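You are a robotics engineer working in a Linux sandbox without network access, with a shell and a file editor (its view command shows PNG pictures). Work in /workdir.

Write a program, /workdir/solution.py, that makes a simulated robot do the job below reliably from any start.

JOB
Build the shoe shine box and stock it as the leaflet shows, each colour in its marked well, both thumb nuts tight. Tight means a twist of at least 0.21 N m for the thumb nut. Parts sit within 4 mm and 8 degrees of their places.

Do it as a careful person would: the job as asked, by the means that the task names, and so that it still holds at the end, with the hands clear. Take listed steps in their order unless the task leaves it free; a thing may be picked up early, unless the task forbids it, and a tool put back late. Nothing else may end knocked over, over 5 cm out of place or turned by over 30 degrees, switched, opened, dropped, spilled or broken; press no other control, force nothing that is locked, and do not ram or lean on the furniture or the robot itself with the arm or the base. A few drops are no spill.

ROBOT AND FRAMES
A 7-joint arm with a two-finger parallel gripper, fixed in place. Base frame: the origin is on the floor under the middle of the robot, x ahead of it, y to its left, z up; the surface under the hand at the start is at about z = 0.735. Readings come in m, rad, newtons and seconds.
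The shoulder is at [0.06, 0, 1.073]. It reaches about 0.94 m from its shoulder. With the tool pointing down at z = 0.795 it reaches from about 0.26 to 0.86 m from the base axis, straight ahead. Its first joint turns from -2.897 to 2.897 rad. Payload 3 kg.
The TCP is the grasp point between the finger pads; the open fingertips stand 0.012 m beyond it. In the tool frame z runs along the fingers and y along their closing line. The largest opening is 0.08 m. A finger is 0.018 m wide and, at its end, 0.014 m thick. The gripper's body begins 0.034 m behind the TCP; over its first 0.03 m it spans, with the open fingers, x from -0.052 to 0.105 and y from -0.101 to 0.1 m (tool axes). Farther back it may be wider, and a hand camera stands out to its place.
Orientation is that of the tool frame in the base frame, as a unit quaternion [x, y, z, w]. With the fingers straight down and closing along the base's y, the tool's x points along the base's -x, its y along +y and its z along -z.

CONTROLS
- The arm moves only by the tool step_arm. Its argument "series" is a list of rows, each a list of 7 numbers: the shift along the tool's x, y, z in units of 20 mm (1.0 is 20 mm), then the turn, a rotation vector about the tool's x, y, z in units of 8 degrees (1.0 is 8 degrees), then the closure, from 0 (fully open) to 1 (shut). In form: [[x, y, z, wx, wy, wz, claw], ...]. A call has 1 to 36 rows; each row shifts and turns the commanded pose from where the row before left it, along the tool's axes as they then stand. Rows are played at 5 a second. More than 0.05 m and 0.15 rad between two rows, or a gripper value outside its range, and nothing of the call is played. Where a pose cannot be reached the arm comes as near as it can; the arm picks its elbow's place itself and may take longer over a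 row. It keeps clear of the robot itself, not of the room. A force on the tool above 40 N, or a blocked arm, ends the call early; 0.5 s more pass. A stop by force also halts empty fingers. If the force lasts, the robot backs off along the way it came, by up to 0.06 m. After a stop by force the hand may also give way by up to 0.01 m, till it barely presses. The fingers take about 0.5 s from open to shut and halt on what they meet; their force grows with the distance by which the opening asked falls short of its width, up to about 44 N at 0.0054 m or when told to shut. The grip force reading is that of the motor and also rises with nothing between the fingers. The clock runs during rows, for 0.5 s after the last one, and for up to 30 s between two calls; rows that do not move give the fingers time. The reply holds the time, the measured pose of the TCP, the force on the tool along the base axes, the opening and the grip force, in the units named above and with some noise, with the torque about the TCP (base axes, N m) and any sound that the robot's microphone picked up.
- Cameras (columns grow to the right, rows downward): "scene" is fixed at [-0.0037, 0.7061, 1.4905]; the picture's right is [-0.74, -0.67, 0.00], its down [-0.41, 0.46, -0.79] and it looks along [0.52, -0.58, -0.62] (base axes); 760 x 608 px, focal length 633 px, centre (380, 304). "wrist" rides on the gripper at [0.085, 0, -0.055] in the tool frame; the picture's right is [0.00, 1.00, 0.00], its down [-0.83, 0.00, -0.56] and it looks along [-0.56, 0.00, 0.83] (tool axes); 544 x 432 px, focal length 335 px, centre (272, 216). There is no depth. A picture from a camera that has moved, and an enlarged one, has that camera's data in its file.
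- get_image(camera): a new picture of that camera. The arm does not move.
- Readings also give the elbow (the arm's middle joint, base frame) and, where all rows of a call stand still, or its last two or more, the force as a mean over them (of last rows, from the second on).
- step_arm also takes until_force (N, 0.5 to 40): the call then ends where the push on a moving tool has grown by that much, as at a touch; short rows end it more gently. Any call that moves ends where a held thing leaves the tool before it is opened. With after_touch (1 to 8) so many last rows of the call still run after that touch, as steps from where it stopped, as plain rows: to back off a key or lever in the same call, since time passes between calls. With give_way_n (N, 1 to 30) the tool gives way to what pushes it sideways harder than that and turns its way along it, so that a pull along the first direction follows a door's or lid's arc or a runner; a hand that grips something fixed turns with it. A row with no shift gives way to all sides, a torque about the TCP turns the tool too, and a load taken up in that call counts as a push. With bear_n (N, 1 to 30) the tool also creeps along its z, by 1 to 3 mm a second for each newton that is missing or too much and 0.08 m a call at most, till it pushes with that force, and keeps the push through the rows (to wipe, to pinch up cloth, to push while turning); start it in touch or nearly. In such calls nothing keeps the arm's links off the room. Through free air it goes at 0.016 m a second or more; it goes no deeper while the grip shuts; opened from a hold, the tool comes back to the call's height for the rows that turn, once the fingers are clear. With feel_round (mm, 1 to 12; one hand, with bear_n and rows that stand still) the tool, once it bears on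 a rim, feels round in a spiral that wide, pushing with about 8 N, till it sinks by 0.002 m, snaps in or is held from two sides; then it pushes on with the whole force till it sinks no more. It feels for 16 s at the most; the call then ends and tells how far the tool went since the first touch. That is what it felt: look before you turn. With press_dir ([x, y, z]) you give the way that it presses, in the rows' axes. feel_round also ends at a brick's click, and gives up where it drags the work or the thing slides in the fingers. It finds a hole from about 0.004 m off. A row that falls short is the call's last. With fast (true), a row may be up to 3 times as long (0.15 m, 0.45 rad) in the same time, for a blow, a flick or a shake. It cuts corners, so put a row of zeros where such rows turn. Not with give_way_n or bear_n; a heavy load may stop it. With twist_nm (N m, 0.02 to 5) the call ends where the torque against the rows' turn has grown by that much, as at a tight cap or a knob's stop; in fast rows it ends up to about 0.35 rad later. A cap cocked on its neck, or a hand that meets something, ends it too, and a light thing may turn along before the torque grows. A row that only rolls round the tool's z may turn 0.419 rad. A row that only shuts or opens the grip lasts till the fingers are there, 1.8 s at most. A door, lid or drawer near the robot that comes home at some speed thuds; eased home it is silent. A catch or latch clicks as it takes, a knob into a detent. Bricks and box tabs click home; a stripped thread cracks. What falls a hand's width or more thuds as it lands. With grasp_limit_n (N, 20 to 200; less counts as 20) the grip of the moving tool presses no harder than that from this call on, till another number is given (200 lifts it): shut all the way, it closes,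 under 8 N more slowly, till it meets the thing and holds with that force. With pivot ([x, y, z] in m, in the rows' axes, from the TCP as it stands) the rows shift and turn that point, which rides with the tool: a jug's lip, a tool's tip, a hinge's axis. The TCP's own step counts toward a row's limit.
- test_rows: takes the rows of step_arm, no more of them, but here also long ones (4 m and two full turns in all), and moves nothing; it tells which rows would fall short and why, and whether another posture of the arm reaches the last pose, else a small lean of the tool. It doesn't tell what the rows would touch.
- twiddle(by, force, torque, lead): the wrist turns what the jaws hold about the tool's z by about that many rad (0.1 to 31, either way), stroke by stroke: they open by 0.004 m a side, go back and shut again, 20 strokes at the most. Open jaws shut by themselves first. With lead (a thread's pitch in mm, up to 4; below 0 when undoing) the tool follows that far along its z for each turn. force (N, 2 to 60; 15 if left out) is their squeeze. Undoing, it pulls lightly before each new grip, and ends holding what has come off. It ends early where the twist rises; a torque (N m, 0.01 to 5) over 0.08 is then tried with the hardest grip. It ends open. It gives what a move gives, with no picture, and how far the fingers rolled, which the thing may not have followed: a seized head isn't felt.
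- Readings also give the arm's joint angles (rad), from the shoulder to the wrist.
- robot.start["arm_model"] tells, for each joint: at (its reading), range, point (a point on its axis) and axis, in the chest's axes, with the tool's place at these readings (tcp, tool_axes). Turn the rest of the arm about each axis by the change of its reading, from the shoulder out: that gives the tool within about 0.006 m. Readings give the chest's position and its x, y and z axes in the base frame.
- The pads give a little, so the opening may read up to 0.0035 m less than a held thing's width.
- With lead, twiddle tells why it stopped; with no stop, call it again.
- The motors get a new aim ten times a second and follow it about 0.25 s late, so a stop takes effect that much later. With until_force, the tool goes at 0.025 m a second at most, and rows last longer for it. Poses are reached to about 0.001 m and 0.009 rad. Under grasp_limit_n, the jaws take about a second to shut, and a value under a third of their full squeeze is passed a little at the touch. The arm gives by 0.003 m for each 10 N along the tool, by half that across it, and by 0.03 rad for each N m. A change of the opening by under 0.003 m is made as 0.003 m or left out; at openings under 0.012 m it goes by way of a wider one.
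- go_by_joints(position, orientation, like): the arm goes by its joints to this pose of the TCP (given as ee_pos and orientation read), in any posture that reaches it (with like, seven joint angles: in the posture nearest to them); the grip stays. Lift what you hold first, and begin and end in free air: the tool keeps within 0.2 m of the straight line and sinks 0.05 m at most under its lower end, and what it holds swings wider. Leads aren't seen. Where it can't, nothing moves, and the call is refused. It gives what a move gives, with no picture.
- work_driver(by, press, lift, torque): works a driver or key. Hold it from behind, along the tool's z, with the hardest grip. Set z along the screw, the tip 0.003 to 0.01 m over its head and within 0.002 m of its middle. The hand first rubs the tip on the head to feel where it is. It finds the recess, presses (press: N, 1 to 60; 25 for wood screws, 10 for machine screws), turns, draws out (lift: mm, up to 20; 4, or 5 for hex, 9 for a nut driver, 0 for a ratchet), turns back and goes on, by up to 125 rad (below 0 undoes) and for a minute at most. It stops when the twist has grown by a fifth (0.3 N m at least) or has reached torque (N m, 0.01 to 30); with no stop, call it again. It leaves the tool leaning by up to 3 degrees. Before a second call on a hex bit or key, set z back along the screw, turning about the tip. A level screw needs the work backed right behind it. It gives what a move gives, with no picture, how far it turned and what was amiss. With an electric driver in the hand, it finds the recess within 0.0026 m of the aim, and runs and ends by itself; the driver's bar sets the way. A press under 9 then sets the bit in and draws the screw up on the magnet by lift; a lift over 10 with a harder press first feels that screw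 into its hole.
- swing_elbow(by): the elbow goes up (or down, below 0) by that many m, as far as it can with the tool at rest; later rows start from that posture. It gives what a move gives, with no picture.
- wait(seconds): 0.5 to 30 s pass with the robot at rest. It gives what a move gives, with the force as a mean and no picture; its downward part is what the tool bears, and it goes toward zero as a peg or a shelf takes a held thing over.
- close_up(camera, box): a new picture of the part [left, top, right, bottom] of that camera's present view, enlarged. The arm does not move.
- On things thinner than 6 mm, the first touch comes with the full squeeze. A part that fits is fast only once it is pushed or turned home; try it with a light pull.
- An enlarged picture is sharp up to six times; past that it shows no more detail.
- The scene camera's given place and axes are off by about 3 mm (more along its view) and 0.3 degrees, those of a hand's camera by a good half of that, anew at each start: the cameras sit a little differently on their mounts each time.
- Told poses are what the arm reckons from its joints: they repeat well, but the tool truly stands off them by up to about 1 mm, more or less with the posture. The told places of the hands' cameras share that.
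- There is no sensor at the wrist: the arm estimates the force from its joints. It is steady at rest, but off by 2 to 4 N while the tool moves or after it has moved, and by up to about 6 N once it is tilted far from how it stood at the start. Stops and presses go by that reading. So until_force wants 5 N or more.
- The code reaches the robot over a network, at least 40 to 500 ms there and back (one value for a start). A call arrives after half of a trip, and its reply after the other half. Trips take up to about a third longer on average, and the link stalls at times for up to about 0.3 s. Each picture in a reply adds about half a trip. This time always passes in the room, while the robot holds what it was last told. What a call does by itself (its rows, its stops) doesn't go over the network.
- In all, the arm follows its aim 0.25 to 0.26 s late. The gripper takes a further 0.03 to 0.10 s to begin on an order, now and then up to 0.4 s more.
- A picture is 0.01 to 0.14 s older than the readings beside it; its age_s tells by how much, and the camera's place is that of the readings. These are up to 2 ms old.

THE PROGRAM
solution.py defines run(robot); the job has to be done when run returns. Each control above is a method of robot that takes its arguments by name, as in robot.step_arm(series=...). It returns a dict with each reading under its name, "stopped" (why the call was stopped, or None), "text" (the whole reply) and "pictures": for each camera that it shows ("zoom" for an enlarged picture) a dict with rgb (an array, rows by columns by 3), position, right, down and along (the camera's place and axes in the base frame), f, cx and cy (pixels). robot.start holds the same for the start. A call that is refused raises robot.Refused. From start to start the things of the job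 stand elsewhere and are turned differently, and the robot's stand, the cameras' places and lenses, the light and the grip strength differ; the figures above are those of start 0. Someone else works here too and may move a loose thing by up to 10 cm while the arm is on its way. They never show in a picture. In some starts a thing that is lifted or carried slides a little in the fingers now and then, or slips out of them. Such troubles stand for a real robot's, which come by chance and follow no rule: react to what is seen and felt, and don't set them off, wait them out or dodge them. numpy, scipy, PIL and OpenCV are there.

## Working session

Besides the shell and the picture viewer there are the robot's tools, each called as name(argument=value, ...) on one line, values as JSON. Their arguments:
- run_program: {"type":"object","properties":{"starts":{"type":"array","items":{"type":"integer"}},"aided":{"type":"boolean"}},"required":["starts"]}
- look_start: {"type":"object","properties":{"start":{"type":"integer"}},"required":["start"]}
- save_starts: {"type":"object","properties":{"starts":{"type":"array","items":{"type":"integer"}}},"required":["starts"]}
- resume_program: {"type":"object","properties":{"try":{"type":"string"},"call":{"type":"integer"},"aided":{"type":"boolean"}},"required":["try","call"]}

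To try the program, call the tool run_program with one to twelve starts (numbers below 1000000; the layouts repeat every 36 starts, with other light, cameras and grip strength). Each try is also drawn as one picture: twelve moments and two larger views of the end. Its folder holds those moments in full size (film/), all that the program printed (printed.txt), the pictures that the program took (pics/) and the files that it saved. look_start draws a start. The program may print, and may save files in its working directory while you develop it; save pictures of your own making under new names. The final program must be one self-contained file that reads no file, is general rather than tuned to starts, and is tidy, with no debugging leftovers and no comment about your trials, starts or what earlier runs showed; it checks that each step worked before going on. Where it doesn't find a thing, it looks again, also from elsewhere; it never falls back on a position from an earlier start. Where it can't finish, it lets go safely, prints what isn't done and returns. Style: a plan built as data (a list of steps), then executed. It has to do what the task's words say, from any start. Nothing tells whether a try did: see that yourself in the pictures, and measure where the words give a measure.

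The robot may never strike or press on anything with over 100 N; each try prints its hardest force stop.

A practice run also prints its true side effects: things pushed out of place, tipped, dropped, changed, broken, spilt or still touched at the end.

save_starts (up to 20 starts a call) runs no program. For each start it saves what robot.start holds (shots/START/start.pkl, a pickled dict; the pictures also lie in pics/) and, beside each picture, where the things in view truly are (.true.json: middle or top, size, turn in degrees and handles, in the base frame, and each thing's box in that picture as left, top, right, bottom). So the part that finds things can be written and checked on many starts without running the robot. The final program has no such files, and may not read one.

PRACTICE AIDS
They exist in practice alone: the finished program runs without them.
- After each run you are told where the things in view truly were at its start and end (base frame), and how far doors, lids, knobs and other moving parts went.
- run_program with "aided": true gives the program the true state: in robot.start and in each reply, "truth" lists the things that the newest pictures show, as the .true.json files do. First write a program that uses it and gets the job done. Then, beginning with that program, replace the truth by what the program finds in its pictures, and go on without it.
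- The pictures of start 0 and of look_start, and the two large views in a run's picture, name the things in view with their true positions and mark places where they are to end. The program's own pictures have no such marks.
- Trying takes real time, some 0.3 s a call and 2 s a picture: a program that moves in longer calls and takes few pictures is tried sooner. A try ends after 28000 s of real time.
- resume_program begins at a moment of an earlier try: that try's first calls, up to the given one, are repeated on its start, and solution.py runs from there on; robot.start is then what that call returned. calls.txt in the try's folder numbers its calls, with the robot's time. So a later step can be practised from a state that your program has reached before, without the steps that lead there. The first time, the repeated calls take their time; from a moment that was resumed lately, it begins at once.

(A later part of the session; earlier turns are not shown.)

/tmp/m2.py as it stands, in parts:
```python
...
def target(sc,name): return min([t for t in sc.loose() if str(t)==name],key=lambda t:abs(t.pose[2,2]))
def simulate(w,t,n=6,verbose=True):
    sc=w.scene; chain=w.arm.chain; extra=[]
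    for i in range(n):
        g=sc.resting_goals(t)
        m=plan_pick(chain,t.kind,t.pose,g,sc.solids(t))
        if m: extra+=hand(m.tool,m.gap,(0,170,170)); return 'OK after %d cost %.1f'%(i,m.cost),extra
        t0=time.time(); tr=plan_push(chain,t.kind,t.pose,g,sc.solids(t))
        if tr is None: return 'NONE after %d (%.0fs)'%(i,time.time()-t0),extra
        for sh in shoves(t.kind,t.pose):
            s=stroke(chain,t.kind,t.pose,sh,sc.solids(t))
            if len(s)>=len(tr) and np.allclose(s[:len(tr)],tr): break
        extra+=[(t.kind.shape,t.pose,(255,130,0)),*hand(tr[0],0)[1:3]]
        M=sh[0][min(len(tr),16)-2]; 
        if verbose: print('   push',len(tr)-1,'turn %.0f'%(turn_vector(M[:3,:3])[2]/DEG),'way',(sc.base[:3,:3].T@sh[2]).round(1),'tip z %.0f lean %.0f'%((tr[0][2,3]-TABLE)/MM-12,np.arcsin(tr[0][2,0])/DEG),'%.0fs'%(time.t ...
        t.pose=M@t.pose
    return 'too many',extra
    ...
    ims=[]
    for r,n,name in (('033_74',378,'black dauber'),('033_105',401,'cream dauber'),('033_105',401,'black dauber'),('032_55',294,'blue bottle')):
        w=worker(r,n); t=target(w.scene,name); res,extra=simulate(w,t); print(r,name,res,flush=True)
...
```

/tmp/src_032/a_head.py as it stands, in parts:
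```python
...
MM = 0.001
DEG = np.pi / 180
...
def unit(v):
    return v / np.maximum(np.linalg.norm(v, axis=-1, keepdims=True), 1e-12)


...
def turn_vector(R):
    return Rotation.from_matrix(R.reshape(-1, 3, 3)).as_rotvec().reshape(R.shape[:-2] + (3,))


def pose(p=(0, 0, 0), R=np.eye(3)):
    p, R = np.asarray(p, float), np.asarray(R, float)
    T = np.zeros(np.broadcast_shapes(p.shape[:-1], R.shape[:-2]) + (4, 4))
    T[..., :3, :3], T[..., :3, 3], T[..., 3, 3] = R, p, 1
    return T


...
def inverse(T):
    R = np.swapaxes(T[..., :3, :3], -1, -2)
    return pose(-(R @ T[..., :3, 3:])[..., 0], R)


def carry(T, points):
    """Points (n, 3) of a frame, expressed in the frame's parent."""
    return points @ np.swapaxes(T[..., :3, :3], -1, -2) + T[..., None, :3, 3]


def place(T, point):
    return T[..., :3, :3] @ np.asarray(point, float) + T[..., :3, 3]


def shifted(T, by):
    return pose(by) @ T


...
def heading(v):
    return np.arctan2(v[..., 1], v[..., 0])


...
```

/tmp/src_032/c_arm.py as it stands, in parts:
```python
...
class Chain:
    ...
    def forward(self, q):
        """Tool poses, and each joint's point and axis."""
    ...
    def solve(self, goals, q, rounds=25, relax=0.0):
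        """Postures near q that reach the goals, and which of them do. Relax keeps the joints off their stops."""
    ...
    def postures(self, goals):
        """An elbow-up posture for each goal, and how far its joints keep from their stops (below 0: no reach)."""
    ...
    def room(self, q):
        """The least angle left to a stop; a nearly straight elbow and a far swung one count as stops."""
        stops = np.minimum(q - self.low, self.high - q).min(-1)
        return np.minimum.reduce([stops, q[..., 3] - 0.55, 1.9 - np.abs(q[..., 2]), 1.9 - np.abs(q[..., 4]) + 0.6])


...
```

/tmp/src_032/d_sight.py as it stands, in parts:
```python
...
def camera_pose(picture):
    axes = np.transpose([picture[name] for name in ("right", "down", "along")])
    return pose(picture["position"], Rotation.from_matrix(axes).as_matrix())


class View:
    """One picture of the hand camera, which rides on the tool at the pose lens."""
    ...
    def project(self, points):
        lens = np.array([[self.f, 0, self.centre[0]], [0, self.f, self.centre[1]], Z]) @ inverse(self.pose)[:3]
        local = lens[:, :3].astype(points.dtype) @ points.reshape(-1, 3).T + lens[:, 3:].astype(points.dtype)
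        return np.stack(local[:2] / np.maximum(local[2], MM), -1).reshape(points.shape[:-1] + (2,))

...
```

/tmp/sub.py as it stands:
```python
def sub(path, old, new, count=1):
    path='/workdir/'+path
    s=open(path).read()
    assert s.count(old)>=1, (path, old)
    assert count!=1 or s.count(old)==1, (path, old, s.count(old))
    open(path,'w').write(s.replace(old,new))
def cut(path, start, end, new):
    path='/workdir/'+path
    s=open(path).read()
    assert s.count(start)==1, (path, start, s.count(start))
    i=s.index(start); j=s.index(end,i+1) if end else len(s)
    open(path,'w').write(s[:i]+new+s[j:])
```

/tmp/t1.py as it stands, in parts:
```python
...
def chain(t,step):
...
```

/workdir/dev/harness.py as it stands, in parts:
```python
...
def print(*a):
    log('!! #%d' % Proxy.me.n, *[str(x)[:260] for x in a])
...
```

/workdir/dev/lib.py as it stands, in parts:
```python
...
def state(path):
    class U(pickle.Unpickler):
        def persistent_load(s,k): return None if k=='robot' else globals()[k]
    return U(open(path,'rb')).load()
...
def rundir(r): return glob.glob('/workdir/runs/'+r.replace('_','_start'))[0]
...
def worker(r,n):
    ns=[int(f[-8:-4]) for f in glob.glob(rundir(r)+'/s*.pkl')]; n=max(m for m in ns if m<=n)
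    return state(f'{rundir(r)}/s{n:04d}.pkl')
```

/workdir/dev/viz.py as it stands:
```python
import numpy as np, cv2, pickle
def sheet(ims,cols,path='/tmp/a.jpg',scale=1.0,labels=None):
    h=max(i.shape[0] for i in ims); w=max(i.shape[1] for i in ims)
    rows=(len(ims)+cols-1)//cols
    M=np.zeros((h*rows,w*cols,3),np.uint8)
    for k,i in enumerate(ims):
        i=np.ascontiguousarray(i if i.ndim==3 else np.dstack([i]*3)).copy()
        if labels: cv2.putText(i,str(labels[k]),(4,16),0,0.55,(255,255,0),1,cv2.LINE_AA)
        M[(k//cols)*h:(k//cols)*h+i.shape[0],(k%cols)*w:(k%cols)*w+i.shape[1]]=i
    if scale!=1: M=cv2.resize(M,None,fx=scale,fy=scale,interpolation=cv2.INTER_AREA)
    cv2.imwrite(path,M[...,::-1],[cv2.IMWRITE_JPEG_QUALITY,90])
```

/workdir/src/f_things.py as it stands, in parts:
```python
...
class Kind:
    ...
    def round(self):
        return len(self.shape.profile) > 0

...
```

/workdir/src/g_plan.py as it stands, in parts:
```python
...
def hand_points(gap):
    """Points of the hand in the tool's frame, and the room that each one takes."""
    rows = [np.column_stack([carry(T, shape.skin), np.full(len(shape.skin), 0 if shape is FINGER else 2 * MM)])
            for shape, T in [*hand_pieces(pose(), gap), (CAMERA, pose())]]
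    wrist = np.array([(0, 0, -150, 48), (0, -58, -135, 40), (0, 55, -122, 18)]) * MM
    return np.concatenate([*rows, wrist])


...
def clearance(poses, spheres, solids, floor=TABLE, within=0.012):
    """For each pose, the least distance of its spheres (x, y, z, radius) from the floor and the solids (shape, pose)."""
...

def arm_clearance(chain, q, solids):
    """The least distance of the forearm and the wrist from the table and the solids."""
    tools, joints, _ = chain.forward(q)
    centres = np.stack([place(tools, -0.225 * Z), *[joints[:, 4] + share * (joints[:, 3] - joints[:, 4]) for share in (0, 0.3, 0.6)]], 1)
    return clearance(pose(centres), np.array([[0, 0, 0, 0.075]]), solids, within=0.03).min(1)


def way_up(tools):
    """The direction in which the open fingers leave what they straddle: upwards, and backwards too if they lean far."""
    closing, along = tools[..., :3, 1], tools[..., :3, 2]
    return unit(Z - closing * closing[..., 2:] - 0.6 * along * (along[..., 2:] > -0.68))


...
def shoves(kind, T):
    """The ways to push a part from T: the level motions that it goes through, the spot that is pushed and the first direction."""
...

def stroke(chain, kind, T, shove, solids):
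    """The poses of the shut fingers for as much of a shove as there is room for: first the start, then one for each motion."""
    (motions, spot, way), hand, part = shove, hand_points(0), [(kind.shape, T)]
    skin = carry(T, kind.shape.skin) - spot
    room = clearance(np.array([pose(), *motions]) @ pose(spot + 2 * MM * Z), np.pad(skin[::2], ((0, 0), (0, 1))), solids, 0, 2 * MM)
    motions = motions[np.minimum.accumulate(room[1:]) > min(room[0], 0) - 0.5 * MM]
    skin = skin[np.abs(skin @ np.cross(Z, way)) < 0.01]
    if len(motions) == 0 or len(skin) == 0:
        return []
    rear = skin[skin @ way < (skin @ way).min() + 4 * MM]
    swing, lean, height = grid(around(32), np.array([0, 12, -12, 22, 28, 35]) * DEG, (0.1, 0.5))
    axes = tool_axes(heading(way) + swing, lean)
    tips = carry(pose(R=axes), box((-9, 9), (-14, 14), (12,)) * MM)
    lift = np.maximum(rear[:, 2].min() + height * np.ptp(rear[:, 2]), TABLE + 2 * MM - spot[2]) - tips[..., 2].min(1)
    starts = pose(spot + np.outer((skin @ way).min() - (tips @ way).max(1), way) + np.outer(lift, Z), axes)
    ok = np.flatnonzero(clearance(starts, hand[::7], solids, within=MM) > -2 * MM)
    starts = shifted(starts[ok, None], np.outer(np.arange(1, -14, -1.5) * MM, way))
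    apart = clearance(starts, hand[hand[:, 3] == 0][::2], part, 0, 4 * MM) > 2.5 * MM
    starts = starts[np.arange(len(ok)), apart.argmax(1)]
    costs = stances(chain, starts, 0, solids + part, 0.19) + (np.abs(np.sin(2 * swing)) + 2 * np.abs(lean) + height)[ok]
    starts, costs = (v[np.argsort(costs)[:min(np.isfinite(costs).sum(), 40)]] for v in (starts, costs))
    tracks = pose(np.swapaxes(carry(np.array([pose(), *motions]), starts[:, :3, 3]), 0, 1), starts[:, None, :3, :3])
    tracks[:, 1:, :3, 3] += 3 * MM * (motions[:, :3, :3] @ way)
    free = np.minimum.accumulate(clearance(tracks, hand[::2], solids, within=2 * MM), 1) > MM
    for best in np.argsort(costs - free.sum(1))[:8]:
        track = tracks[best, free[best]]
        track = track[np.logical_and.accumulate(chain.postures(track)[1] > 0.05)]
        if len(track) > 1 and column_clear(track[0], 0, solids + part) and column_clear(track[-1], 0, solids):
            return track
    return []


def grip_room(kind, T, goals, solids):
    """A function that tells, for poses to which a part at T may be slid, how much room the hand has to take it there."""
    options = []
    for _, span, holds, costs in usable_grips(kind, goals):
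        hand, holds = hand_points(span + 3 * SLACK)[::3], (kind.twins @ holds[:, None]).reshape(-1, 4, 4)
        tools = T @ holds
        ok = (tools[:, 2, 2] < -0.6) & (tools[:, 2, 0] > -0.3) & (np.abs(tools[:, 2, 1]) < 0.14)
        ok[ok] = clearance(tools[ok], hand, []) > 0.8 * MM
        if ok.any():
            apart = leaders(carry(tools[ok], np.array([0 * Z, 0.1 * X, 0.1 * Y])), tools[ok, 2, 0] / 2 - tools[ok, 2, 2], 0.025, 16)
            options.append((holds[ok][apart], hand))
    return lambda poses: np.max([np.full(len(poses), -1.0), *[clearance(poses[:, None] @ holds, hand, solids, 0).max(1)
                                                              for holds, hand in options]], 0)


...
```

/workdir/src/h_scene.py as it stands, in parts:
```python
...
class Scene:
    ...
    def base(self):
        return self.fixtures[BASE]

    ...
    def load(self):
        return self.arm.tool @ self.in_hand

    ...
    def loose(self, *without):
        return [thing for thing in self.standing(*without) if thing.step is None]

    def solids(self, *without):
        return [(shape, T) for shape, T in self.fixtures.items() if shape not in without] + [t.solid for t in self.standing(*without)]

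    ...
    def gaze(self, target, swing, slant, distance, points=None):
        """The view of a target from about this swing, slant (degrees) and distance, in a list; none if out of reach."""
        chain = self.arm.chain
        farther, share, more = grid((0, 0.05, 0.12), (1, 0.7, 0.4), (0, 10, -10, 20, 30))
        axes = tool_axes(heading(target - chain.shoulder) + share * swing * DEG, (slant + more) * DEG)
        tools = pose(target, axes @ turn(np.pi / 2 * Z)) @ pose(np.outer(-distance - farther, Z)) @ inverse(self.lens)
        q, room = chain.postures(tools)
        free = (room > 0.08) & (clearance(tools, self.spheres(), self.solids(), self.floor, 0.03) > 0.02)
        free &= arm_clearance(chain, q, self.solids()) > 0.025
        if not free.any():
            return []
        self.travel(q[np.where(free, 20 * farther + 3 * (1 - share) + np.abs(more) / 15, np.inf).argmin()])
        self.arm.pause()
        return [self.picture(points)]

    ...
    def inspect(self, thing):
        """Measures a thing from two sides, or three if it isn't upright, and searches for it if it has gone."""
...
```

```bash
cd /workdir; cat > /tmp/m4.py <<'E'
import sys; sys.path.insert(0,'/tmp')
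from m2 import *
import inspect
src=inspect.getsource if 0 else None
code=open('/workdir/src/g_plan.py').read(); code=code[code.index('def stroke('):code.index('def grip_room')]
code=code.replace('    skin = skin[np.abs','    print("motions",len(motions),(room[:5]/MM).round(1),end=" ")\n    skin = skin[np.abs').replace('    starts = shifted(starts[ok','    print("ok",len(ok),end=" ")\n    starts = shifted(starts[ok').replace('    starts, costs = (v[','    print("clear",(clearance(starts,hand,solids+part)>.8*MM).sum(),"apart",apart.any(1).sum(),"stance",np.isfinite(costs).sum(),end=" ")\n    starts, costs = (v[').replace('    for best in np.argsort(costs - free','    print("free",free.sum(1).max(initial=0),end=" ")\n    for best in np.argsort(costs - free')
exec(code)
w=worker('032_55',294); sc=w.scene; t=target(sc,'blue bottle'); S=sc.solids(t,*sc.loose(t))
for sh in shoves(t.kind,t.pose):
    s=stroke(w.arm.chain,t.kind,t.pose,sh,S); print('|','turn %.0f'%(turn_vector(sh[0][0][:3,:3])[2]/DEG),(sc.base[:3,:3].T@sh[2]).round(1),(place(inverse(sc.base),sh[1])/MM).round(),len(s))
E
python /tmp/m4.py
```

```text
motions 24 [0.9 2.  2.  2.  2. ] ok 55 clear 28 apart 55 stance 5 free 3 | turn 0 [-1.   0.1  0. ] [161. 138.  15.] 3
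motions 4 [0.9 0.9 1.6 2.  1.3] ok 21 clear 3 apart 21 stance 0 free 0 | turn 0 [-0.1 -1.   0. ] [161. 138.  15.] 0
motions 0 [ 0.9 -3.2 -3.3 -3.4 -3.5] | turn 0 [ 1.  -0.1 -0. ] [161. 138.  15.] 0
motions 4 [ 0.9  0.9  2.   2.  -0.4] ok 86 clear 11 apart 86 stance 0 free 0 | turn 0 [ 0.1  1.  -0. ] [161. 138.  15.] 0
motions 5 [ 0.9  0.6  0.1 -0.2  0. ] ok 19 clear 4 apart 19 stance 0 free 0 | turn 7 [-0.1 -1.   0. ] [125. 143.  15.] 0
motions 4 [ 0.9  0.6  0.4 -0.  -0.4] ok 110 clear 28 apart 110 stance 0 free 0 | turn -7 [ 0.1  1.  -0. ] [125. 143.  15.] 0
motions 4 [0.9 0.6 2.  2.  1.5] ok 201 clear 76 apart 201 stance 13 free 3 | turn 7 [ 0.1  1.  -0. ] [197. 133.  15.] 3
motions 6 [0.9 0.5 1.8 2.  2. ] ok 39 clear 19 apart 39 stance 0 free 0 | turn -7 [-0.1 -1.   0. ] [197. 133.  15.] 0
```

```bash
cd /workdir; cat > /tmp/m5.py <<'E'
import sys; sys.path.insert(0,'/tmp')
from m2 import *
w=worker('032_55',294); sc=w.scene; t=target(sc,'blue bottle'); S=sc.solids(t,*sc.loose(t)); chain=w.arm.chain
print(chain.low,chain.high)
_st=stances
def stances(chain,tools,gap,solids,lift):
    c=clearance(tools,hand_points(gap),solids); tl=tools[c>.8*MM]
    q,room=chain.postures(tl); ab,re=chain.solve(shifted(tl,lift*way_up(tl)),q,12); ac=arm_clearance(chain,q,solids)
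    seen=set()
    for T,qq,r,a,e,k in zip(tl,q,room,ab,re,ac):
        L=inverse(sc.base)@T; key=(round(float(heading(-L[:3,0]*-1)/DEG)),round(float(np.arcsin(L[2,0])/DEG)))
        if key in seen or len(seen)>13: continue
        seen.add(key); print('   cam yaw,lean',key,'room %.2f'%r,qq.round(1),'above %.2f'%chain.room(a),e,'arm %.0f'%(k/MM))
    return _st(chain,tools,gap,solids,lift)
import lib; lib.stances=stances
for i,sh in enumerate(shoves(t.kind,t.pose)):
    if i in (3,7):
        print(i); s=stroke(w.arm.chain,t.kind,t.pose,sh,S)
E
python /tmp/m5.py
```

```text
[-2.862 -1.728 -2.862  0.105 -2.862 -0.576 -3.648] [2.862 1.728 2.862 3.037 2.862 3.124 2.077]
3
   cam yaw,lean (-97, 0) room 0.53 [ 0.6  1.1 -0.   1.1 -0.   0.9 -0.1] above 0.55 True arm -8
   cam yaw,lean (-97, 12) room -1.00 [0. 0. 0. 0. 0. 0. 0.] above -0.22 False arm 30
   cam yaw,lean (-86, 12) room -1.00 [0. 0. 0. 0. 0. 0. 0.] above -0.18 False arm 30
   cam yaw,lean (-75, 12) room -1.00 [0. 0. 0. 0. 0. 0. 0.] above -0.08 False arm 30
   cam yaw,lean (-120, 12) room -1.00 [0. 0. 0. 0. 0. 0. 0.] above -0.03 False arm 30
   cam yaw,lean (-109, 12) room -1.00 [0. 0. 0. 0. 0. 0. 0.] above -0.22 False arm 30
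7
   cam yaw,lean (-97, -12) room 0.25 [ 0.5  1.3  0.   0.8  0.   0.8 -0.2] above 0.39 True arm -22
   cam yaw,lean (-97, -22) room 0.52 [ 0.5  1.2  0.   1.1  0.1  0.5 -0.2] above 0.67 True arm -41
   cam yaw,lean (-97, -28) room 0.54 [ 0.5  1.2  0.   1.2  0.1  0.3 -0.3] above 0.79 True arm -47
   cam yaw,lean (-97, -35) room 0.58 [ 0.5  1.2  0.1  1.3  0.2  0.1 -0.4] above 0.89 True arm -45
   cam yaw,lean (-86, -12) room 0.17 [ 0.5  1.4  0.1  0.7 -0.1  0.9 -0.4] above 0.33 True arm -13
   cam yaw,lean (-86, -22) room 0.49 [ 0.5  1.2  0.   1.   0.2  0.5 -0.5] above 0.64 True arm -34
   cam yaw,lean (-86, -28) room 0.53 [ 0.5  1.2  0.1  1.1  0.3  0.4 -0.6] above 0.74 True arm -42
   cam yaw,lean (-75, -12) room -0.00 [ 0.5  1.5  0.1  0.5  0.   1.  -0.6] above 0.24 True arm -6
   cam yaw,lean (-75, -22) room 0.41 [ 0.5  1.3  0.   1.   0.3  0.6 -0.8] above 0.56 True arm -23
   cam yaw,lean (-75, -28) room 0.54 [ 0.5  1.2  0.1  1.1  0.4  0.5 -0.9] above 0.69 True arm -31
   cam yaw,lean (-64, -12) room -1.00 [0. 0. 0. 0. 0. 0. 0.] above -0.28 True arm 30
```

```bash
cd /workdir; cat > /tmp/m6.py <<'E'
import sys,json; sys.path.insert(0,'/tmp')
from m1 import *
ims=[]
for r,ks in (('033_76',(2,5,14)),('033_83',(3,6,12))):
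    d=rundir(r); fs=sorted(glob.glob(d+'/pics/*scene.png'),key=lambda f:int(os.path.basename(f).split('_')[0]))[1:]
    ss=sorted(glob.glob(d+'/s*.pkl'))[1:]
    for k in ks:
        w=state(ss[k]); p=json.load(open(fs[k][:-4]+'.json')); p['rgb']=cv2.imread(fs[k])[...,::-1].copy()
        v=View(p,pose(),0,camera_pose(p)); T,J,A=w.arm.chain.forward(w.arm.q[None]); T,J,A=T[0],J[0],A[0]
        if k==2: print((place(inverse(T),J[4])/MM).round(),[(carry(inverse(T),J)/MM).round()][0][3:],w.arm.q)
        s=2; im=cv2.resize(v.rgb,None,fx=s,fy=s,interpolation=cv2.INTER_CUBIC)
        for c,rad in [(place(T,-.225*Z),.075)]+[(J[4]+sh*(J[3]-J[4]),.075) for sh in (0,.3,.6)]:
            u=v.project(c)*s; cv2.circle(im,(int(u[0]),int(u[1])),int(s*rad*v.f/np.linalg.norm(c-v.eye)),(255,0,0),1,cv2.LINE_AA)
        u=(v.project(J[4])*s).astype(int); im=cv2.copyMakeBorder(im,400,400,400,400,0); ims.append(im[u[1]+150:u[1]+700,u[0]+130:u[0]+670])
sheet(ims,3)
E
python /tmp/m6.py
```

```text
[  87.   13. -207.] [[ 455.   71. -333.]
 [  87.   13. -207.]
 [  87.   13. -207.]
 [   0.   -0. -100.]] [ 0.782  0.661  0.042  1.45  -0.033  1.033 -0.15 ]
```

View /tmp/a.jpg

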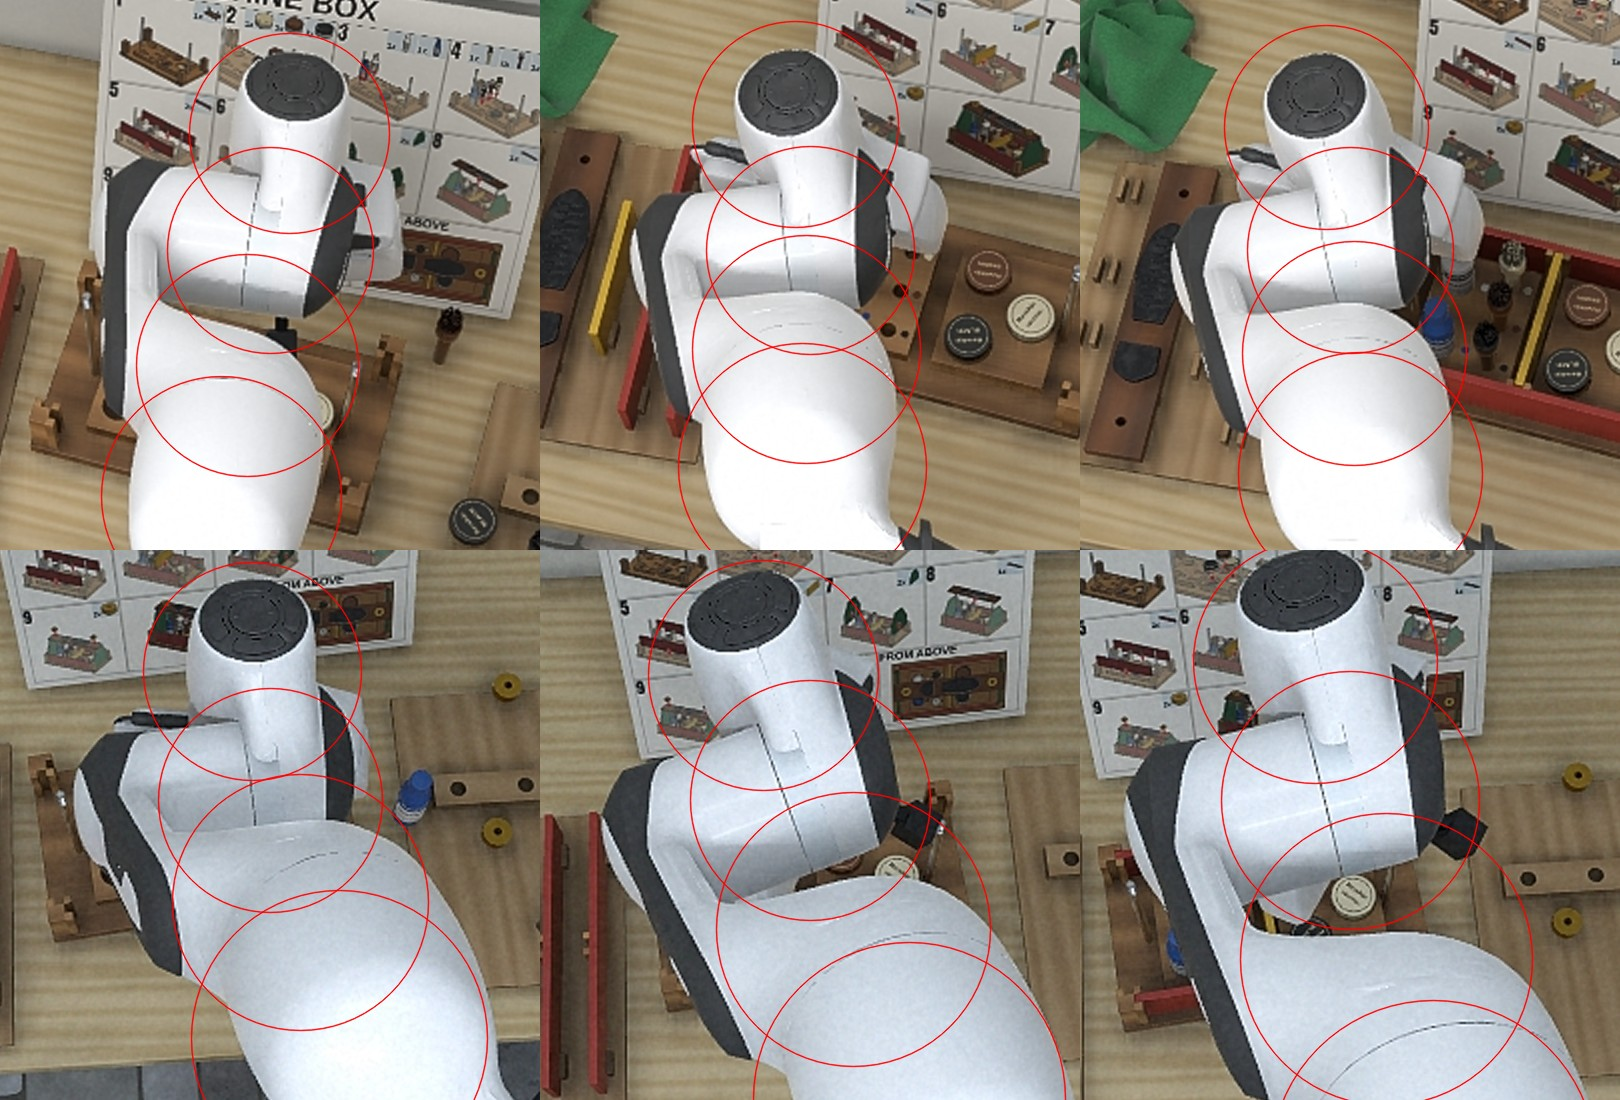

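```bash
cd /workdir; python - <<'E'
import sys; sys.path.insert(0,'/tmp')
from sub import *
cut('src/g_plan.py','def arm_clearance(chain, q, solids):','def way_up','''def arm_balls(chain, q):
    """The centres of balls, 52 mm in radius, that fill the wrist and the forearm."""
    tools, joints, axes = chain.forward(q)
    back, side = unit(joints[:, 3] - joints[:, 4]), axes[:, 5]
    spots = [(0, -20, 0), (0, 30, 0), (0, 78, 0), (60, 68, 0), (120, 50, 0), *[(far, 0, up) for far in (130, 190, 250) for up in (-12, 12)]]
    forearm = joints[:, None, 4] + np.array(spots) * MM @ np.stack([back, side, np.cross(back, side)], 1)
    return np.concatenate([carry(tools, np.outer((-0.19, -0.245), Z)), forearm], 1)


def arm_clearance(chain, q, solids):
    """The least distance of the forearm and the wrist from the table and the solids."""
    return clearance(pose(arm_balls(chain, q)), np.array([[0, 0, 0, 0.052]]), solids, within=0.04).min(1)


''')
sub('/tmp/m6.py',"[(place(T,-.225*Z),.075)]+[(J[4]+sh*(J[3]-J[4]),.075) for sh in (0,.3,.6)]","[(c,.052) for c in arm_balls(w.arm.chain,w.arm.q[None])[0]]")
sub('/tmp/m6.py',"(2,5,14)),('033_83',(3,6,12))","(2,)),('033_83',(3,12))")
E
python /tmp/m6.py >/dev/null
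```

```text
Traceback (most recent call last):
  File "<stdin>", line 18, in <module>
  File "/tmp/sub.py", line 3, in sub
    s=open(path).read()
      ~~~~^^^^^^
FileNotFoundError: [Errno 2] No such file or directory: '/workdir//tmp/m6.py'
```

View /tmp/a.jpg

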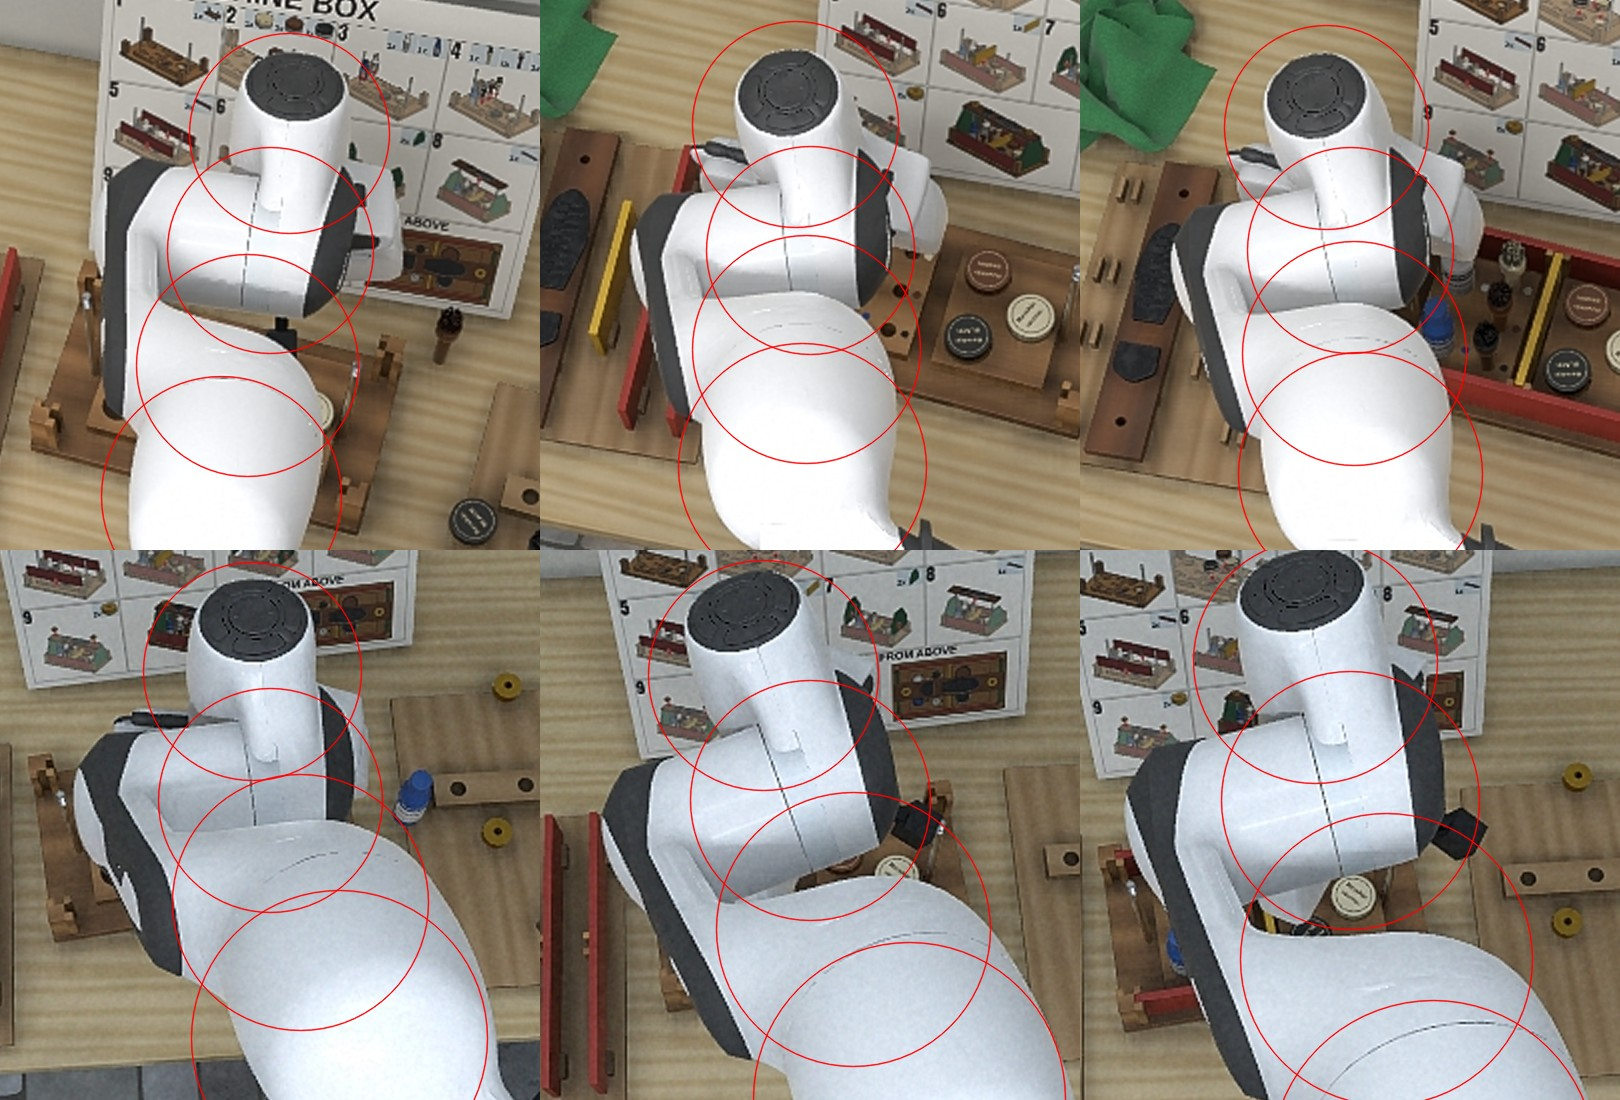

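```bash
cd /workdir; python - <<'E'
s=open('/tmp/m6.py').read()
s=s.replace("[(place(T,-.225*Z),.075)]+[(J[4]+sh*(J[3]-J[4]),.075) for sh in (0,.3,.6)]","[(c,.052) for c in arm_balls(w.arm.chain,w.arm.q[None])[0]]").replace("(2,5,14)),('033_83',(3,6,12))","(2,)),('033_83',(3,12))")
open('/tmp/m6.py','w').write(s)
E
python /tmp/m6.py >/dev/null
```

```text
(no output)
```

View /tmp/a.jpg

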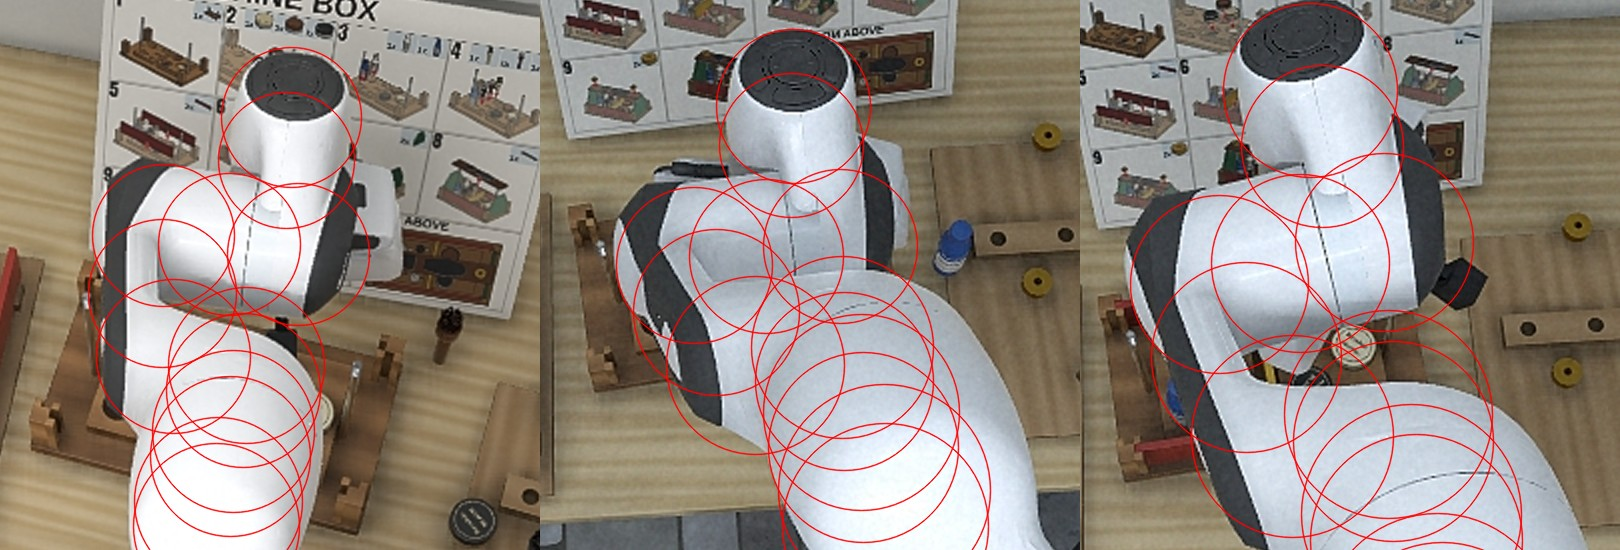

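```bash
cd /workdir; python - <<'E'
import sys; sys.path.insert(0,'/tmp')
from sub import *
cut('src/g_plan.py','    back, side = unit(joints[:, 3]','def arm_clearance','''    back = axes[:, 4] * np.sign((axes[:, 4] * (joints[:, 3] - joints[:, 4])).sum(1, keepdims=True))
    spots = np.array([(0, -20), (0, 30), (0, 78), (60, 68), (120, 45), (130, -5), (190, 0), (250, 0)]) * MM
    forearm = joints[:, None, 4] + spots @ np.stack([back, axes[:, 5]], 1)
    return np.concatenate([carry(tools, np.outer((-0.19, -0.245), Z)), forearm], 1)


''')
sub('src/h_scene.py','arm_clearance(chain, q, self.solids()) > 0.025','arm_clearance(chain, q, self.solids()) > 0.035')
sub('src/g_plan.py','''        track = track[np.logical_and.accumulate(chain.postures(track)[1] > 0.05)]
''','''        q, joints = chain.postures(track)
        track = track[np.logical_and.accumulate((joints > 0.05) & (arm_clearance(chain, q, solids) > 5 * MM))]
''')
E
sed -i 's/tr=plan_push(chain,t.kind,t.pose,g,sc.solids(t))/tr=plan_push(chain,t.kind,t.pose,g,S)/; s/s=stroke(chain,t.kind,t.pose,sh,sc.solids(t))/s=stroke(chain,t.kind,t.pose,sh,S)/; s/m=plan_pick(chain,t.kind,t.pose,g,sc.solids(t))/S=sc.solids(t,*sc.loose(t)); m=plan_pick(chain,t.kind,t.pose,g,S)/' /tmp/m2.py
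python /tmp/m4.py; python /tmp/m2.py
```

```text
motions 24 [0.9 2.  2.  2.  2. ] ok 55 clear 28 apart 55 stance 4 free 1 | turn 0 [-1.   0.1  0. ] [161. 138.  15.] 0
motions 4 [0.9 0.9 1.6 2.  1.3] ok 21 clear 3 apart 21 stance 0 free 0 | turn 0 [-0.1 -1.   0. ] [161. 138.  15.] 0
motions 0 [ 0.9 -3.2 -3.3 -3.4 -3.5] | turn 0 [ 1.  -0.1 -0. ] [161. 138.  15.] 0
motions 4 [ 0.9  0.9  2.   2.  -0.4] ok 86 clear 11 apart 86 stance 1 free 0 | turn 0 [ 0.1  1.  -0. ] [161. 138.  15.] 0
motions 5 [ 0.9  0.6  0.1 -0.2  0. ] ok 19 clear 4 apart 19 stance 0 free 0 | turn 7 [-0.1 -1.   0. ] [125. 143.  15.] 0
motions 4 [ 0.9  0.6  0.4 -0.  -0.4] ok 110 clear 28 apart 110 stance 16 free 5 | turn -7 [ 0.1  1.  -0. ] [125. 143.  15.] 4
motions 4 [0.9 0.6 2.  2.  1.5] ok 201 clear 76 apart 201 stance 51 free 5 | turn 7 [ 0.1  1.  -0. ] [197. 133.  15.] 3
motions 6 [0.9 0.5 1.8 2.  2. ] ok 39 clear 19 apart 39 stance 0 free 0 | turn -7 [-0.1 -1.   0. ] [197. 133.  15.] 0
   push 2 turn 15 way [ 0.2 -1.   0. ] tip z 9 lean -12 13s
   push 5 turn 38 way [ 0.4 -0.9  0. ] tip z 14 lean -0 3s
033_74 black dauber OK after 2 cost 10.1
   push 1 turn -8 way [-0.2 -1.   0. ] tip z 4 lean -12 8s
   push 5 turn -38 way [-0.3 -0.9  0. ] tip z 8 lean -0 3s
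033_105 cream dauber OK after 2 cost 12.9
033_105 black dauber OK after 0 cost 12.1
   push 3 turn -21 way [ 0.1  1.  -0. ] tip z 9 lean -0 9s
032_55 blue bottle NONE after 1 (4s)
```

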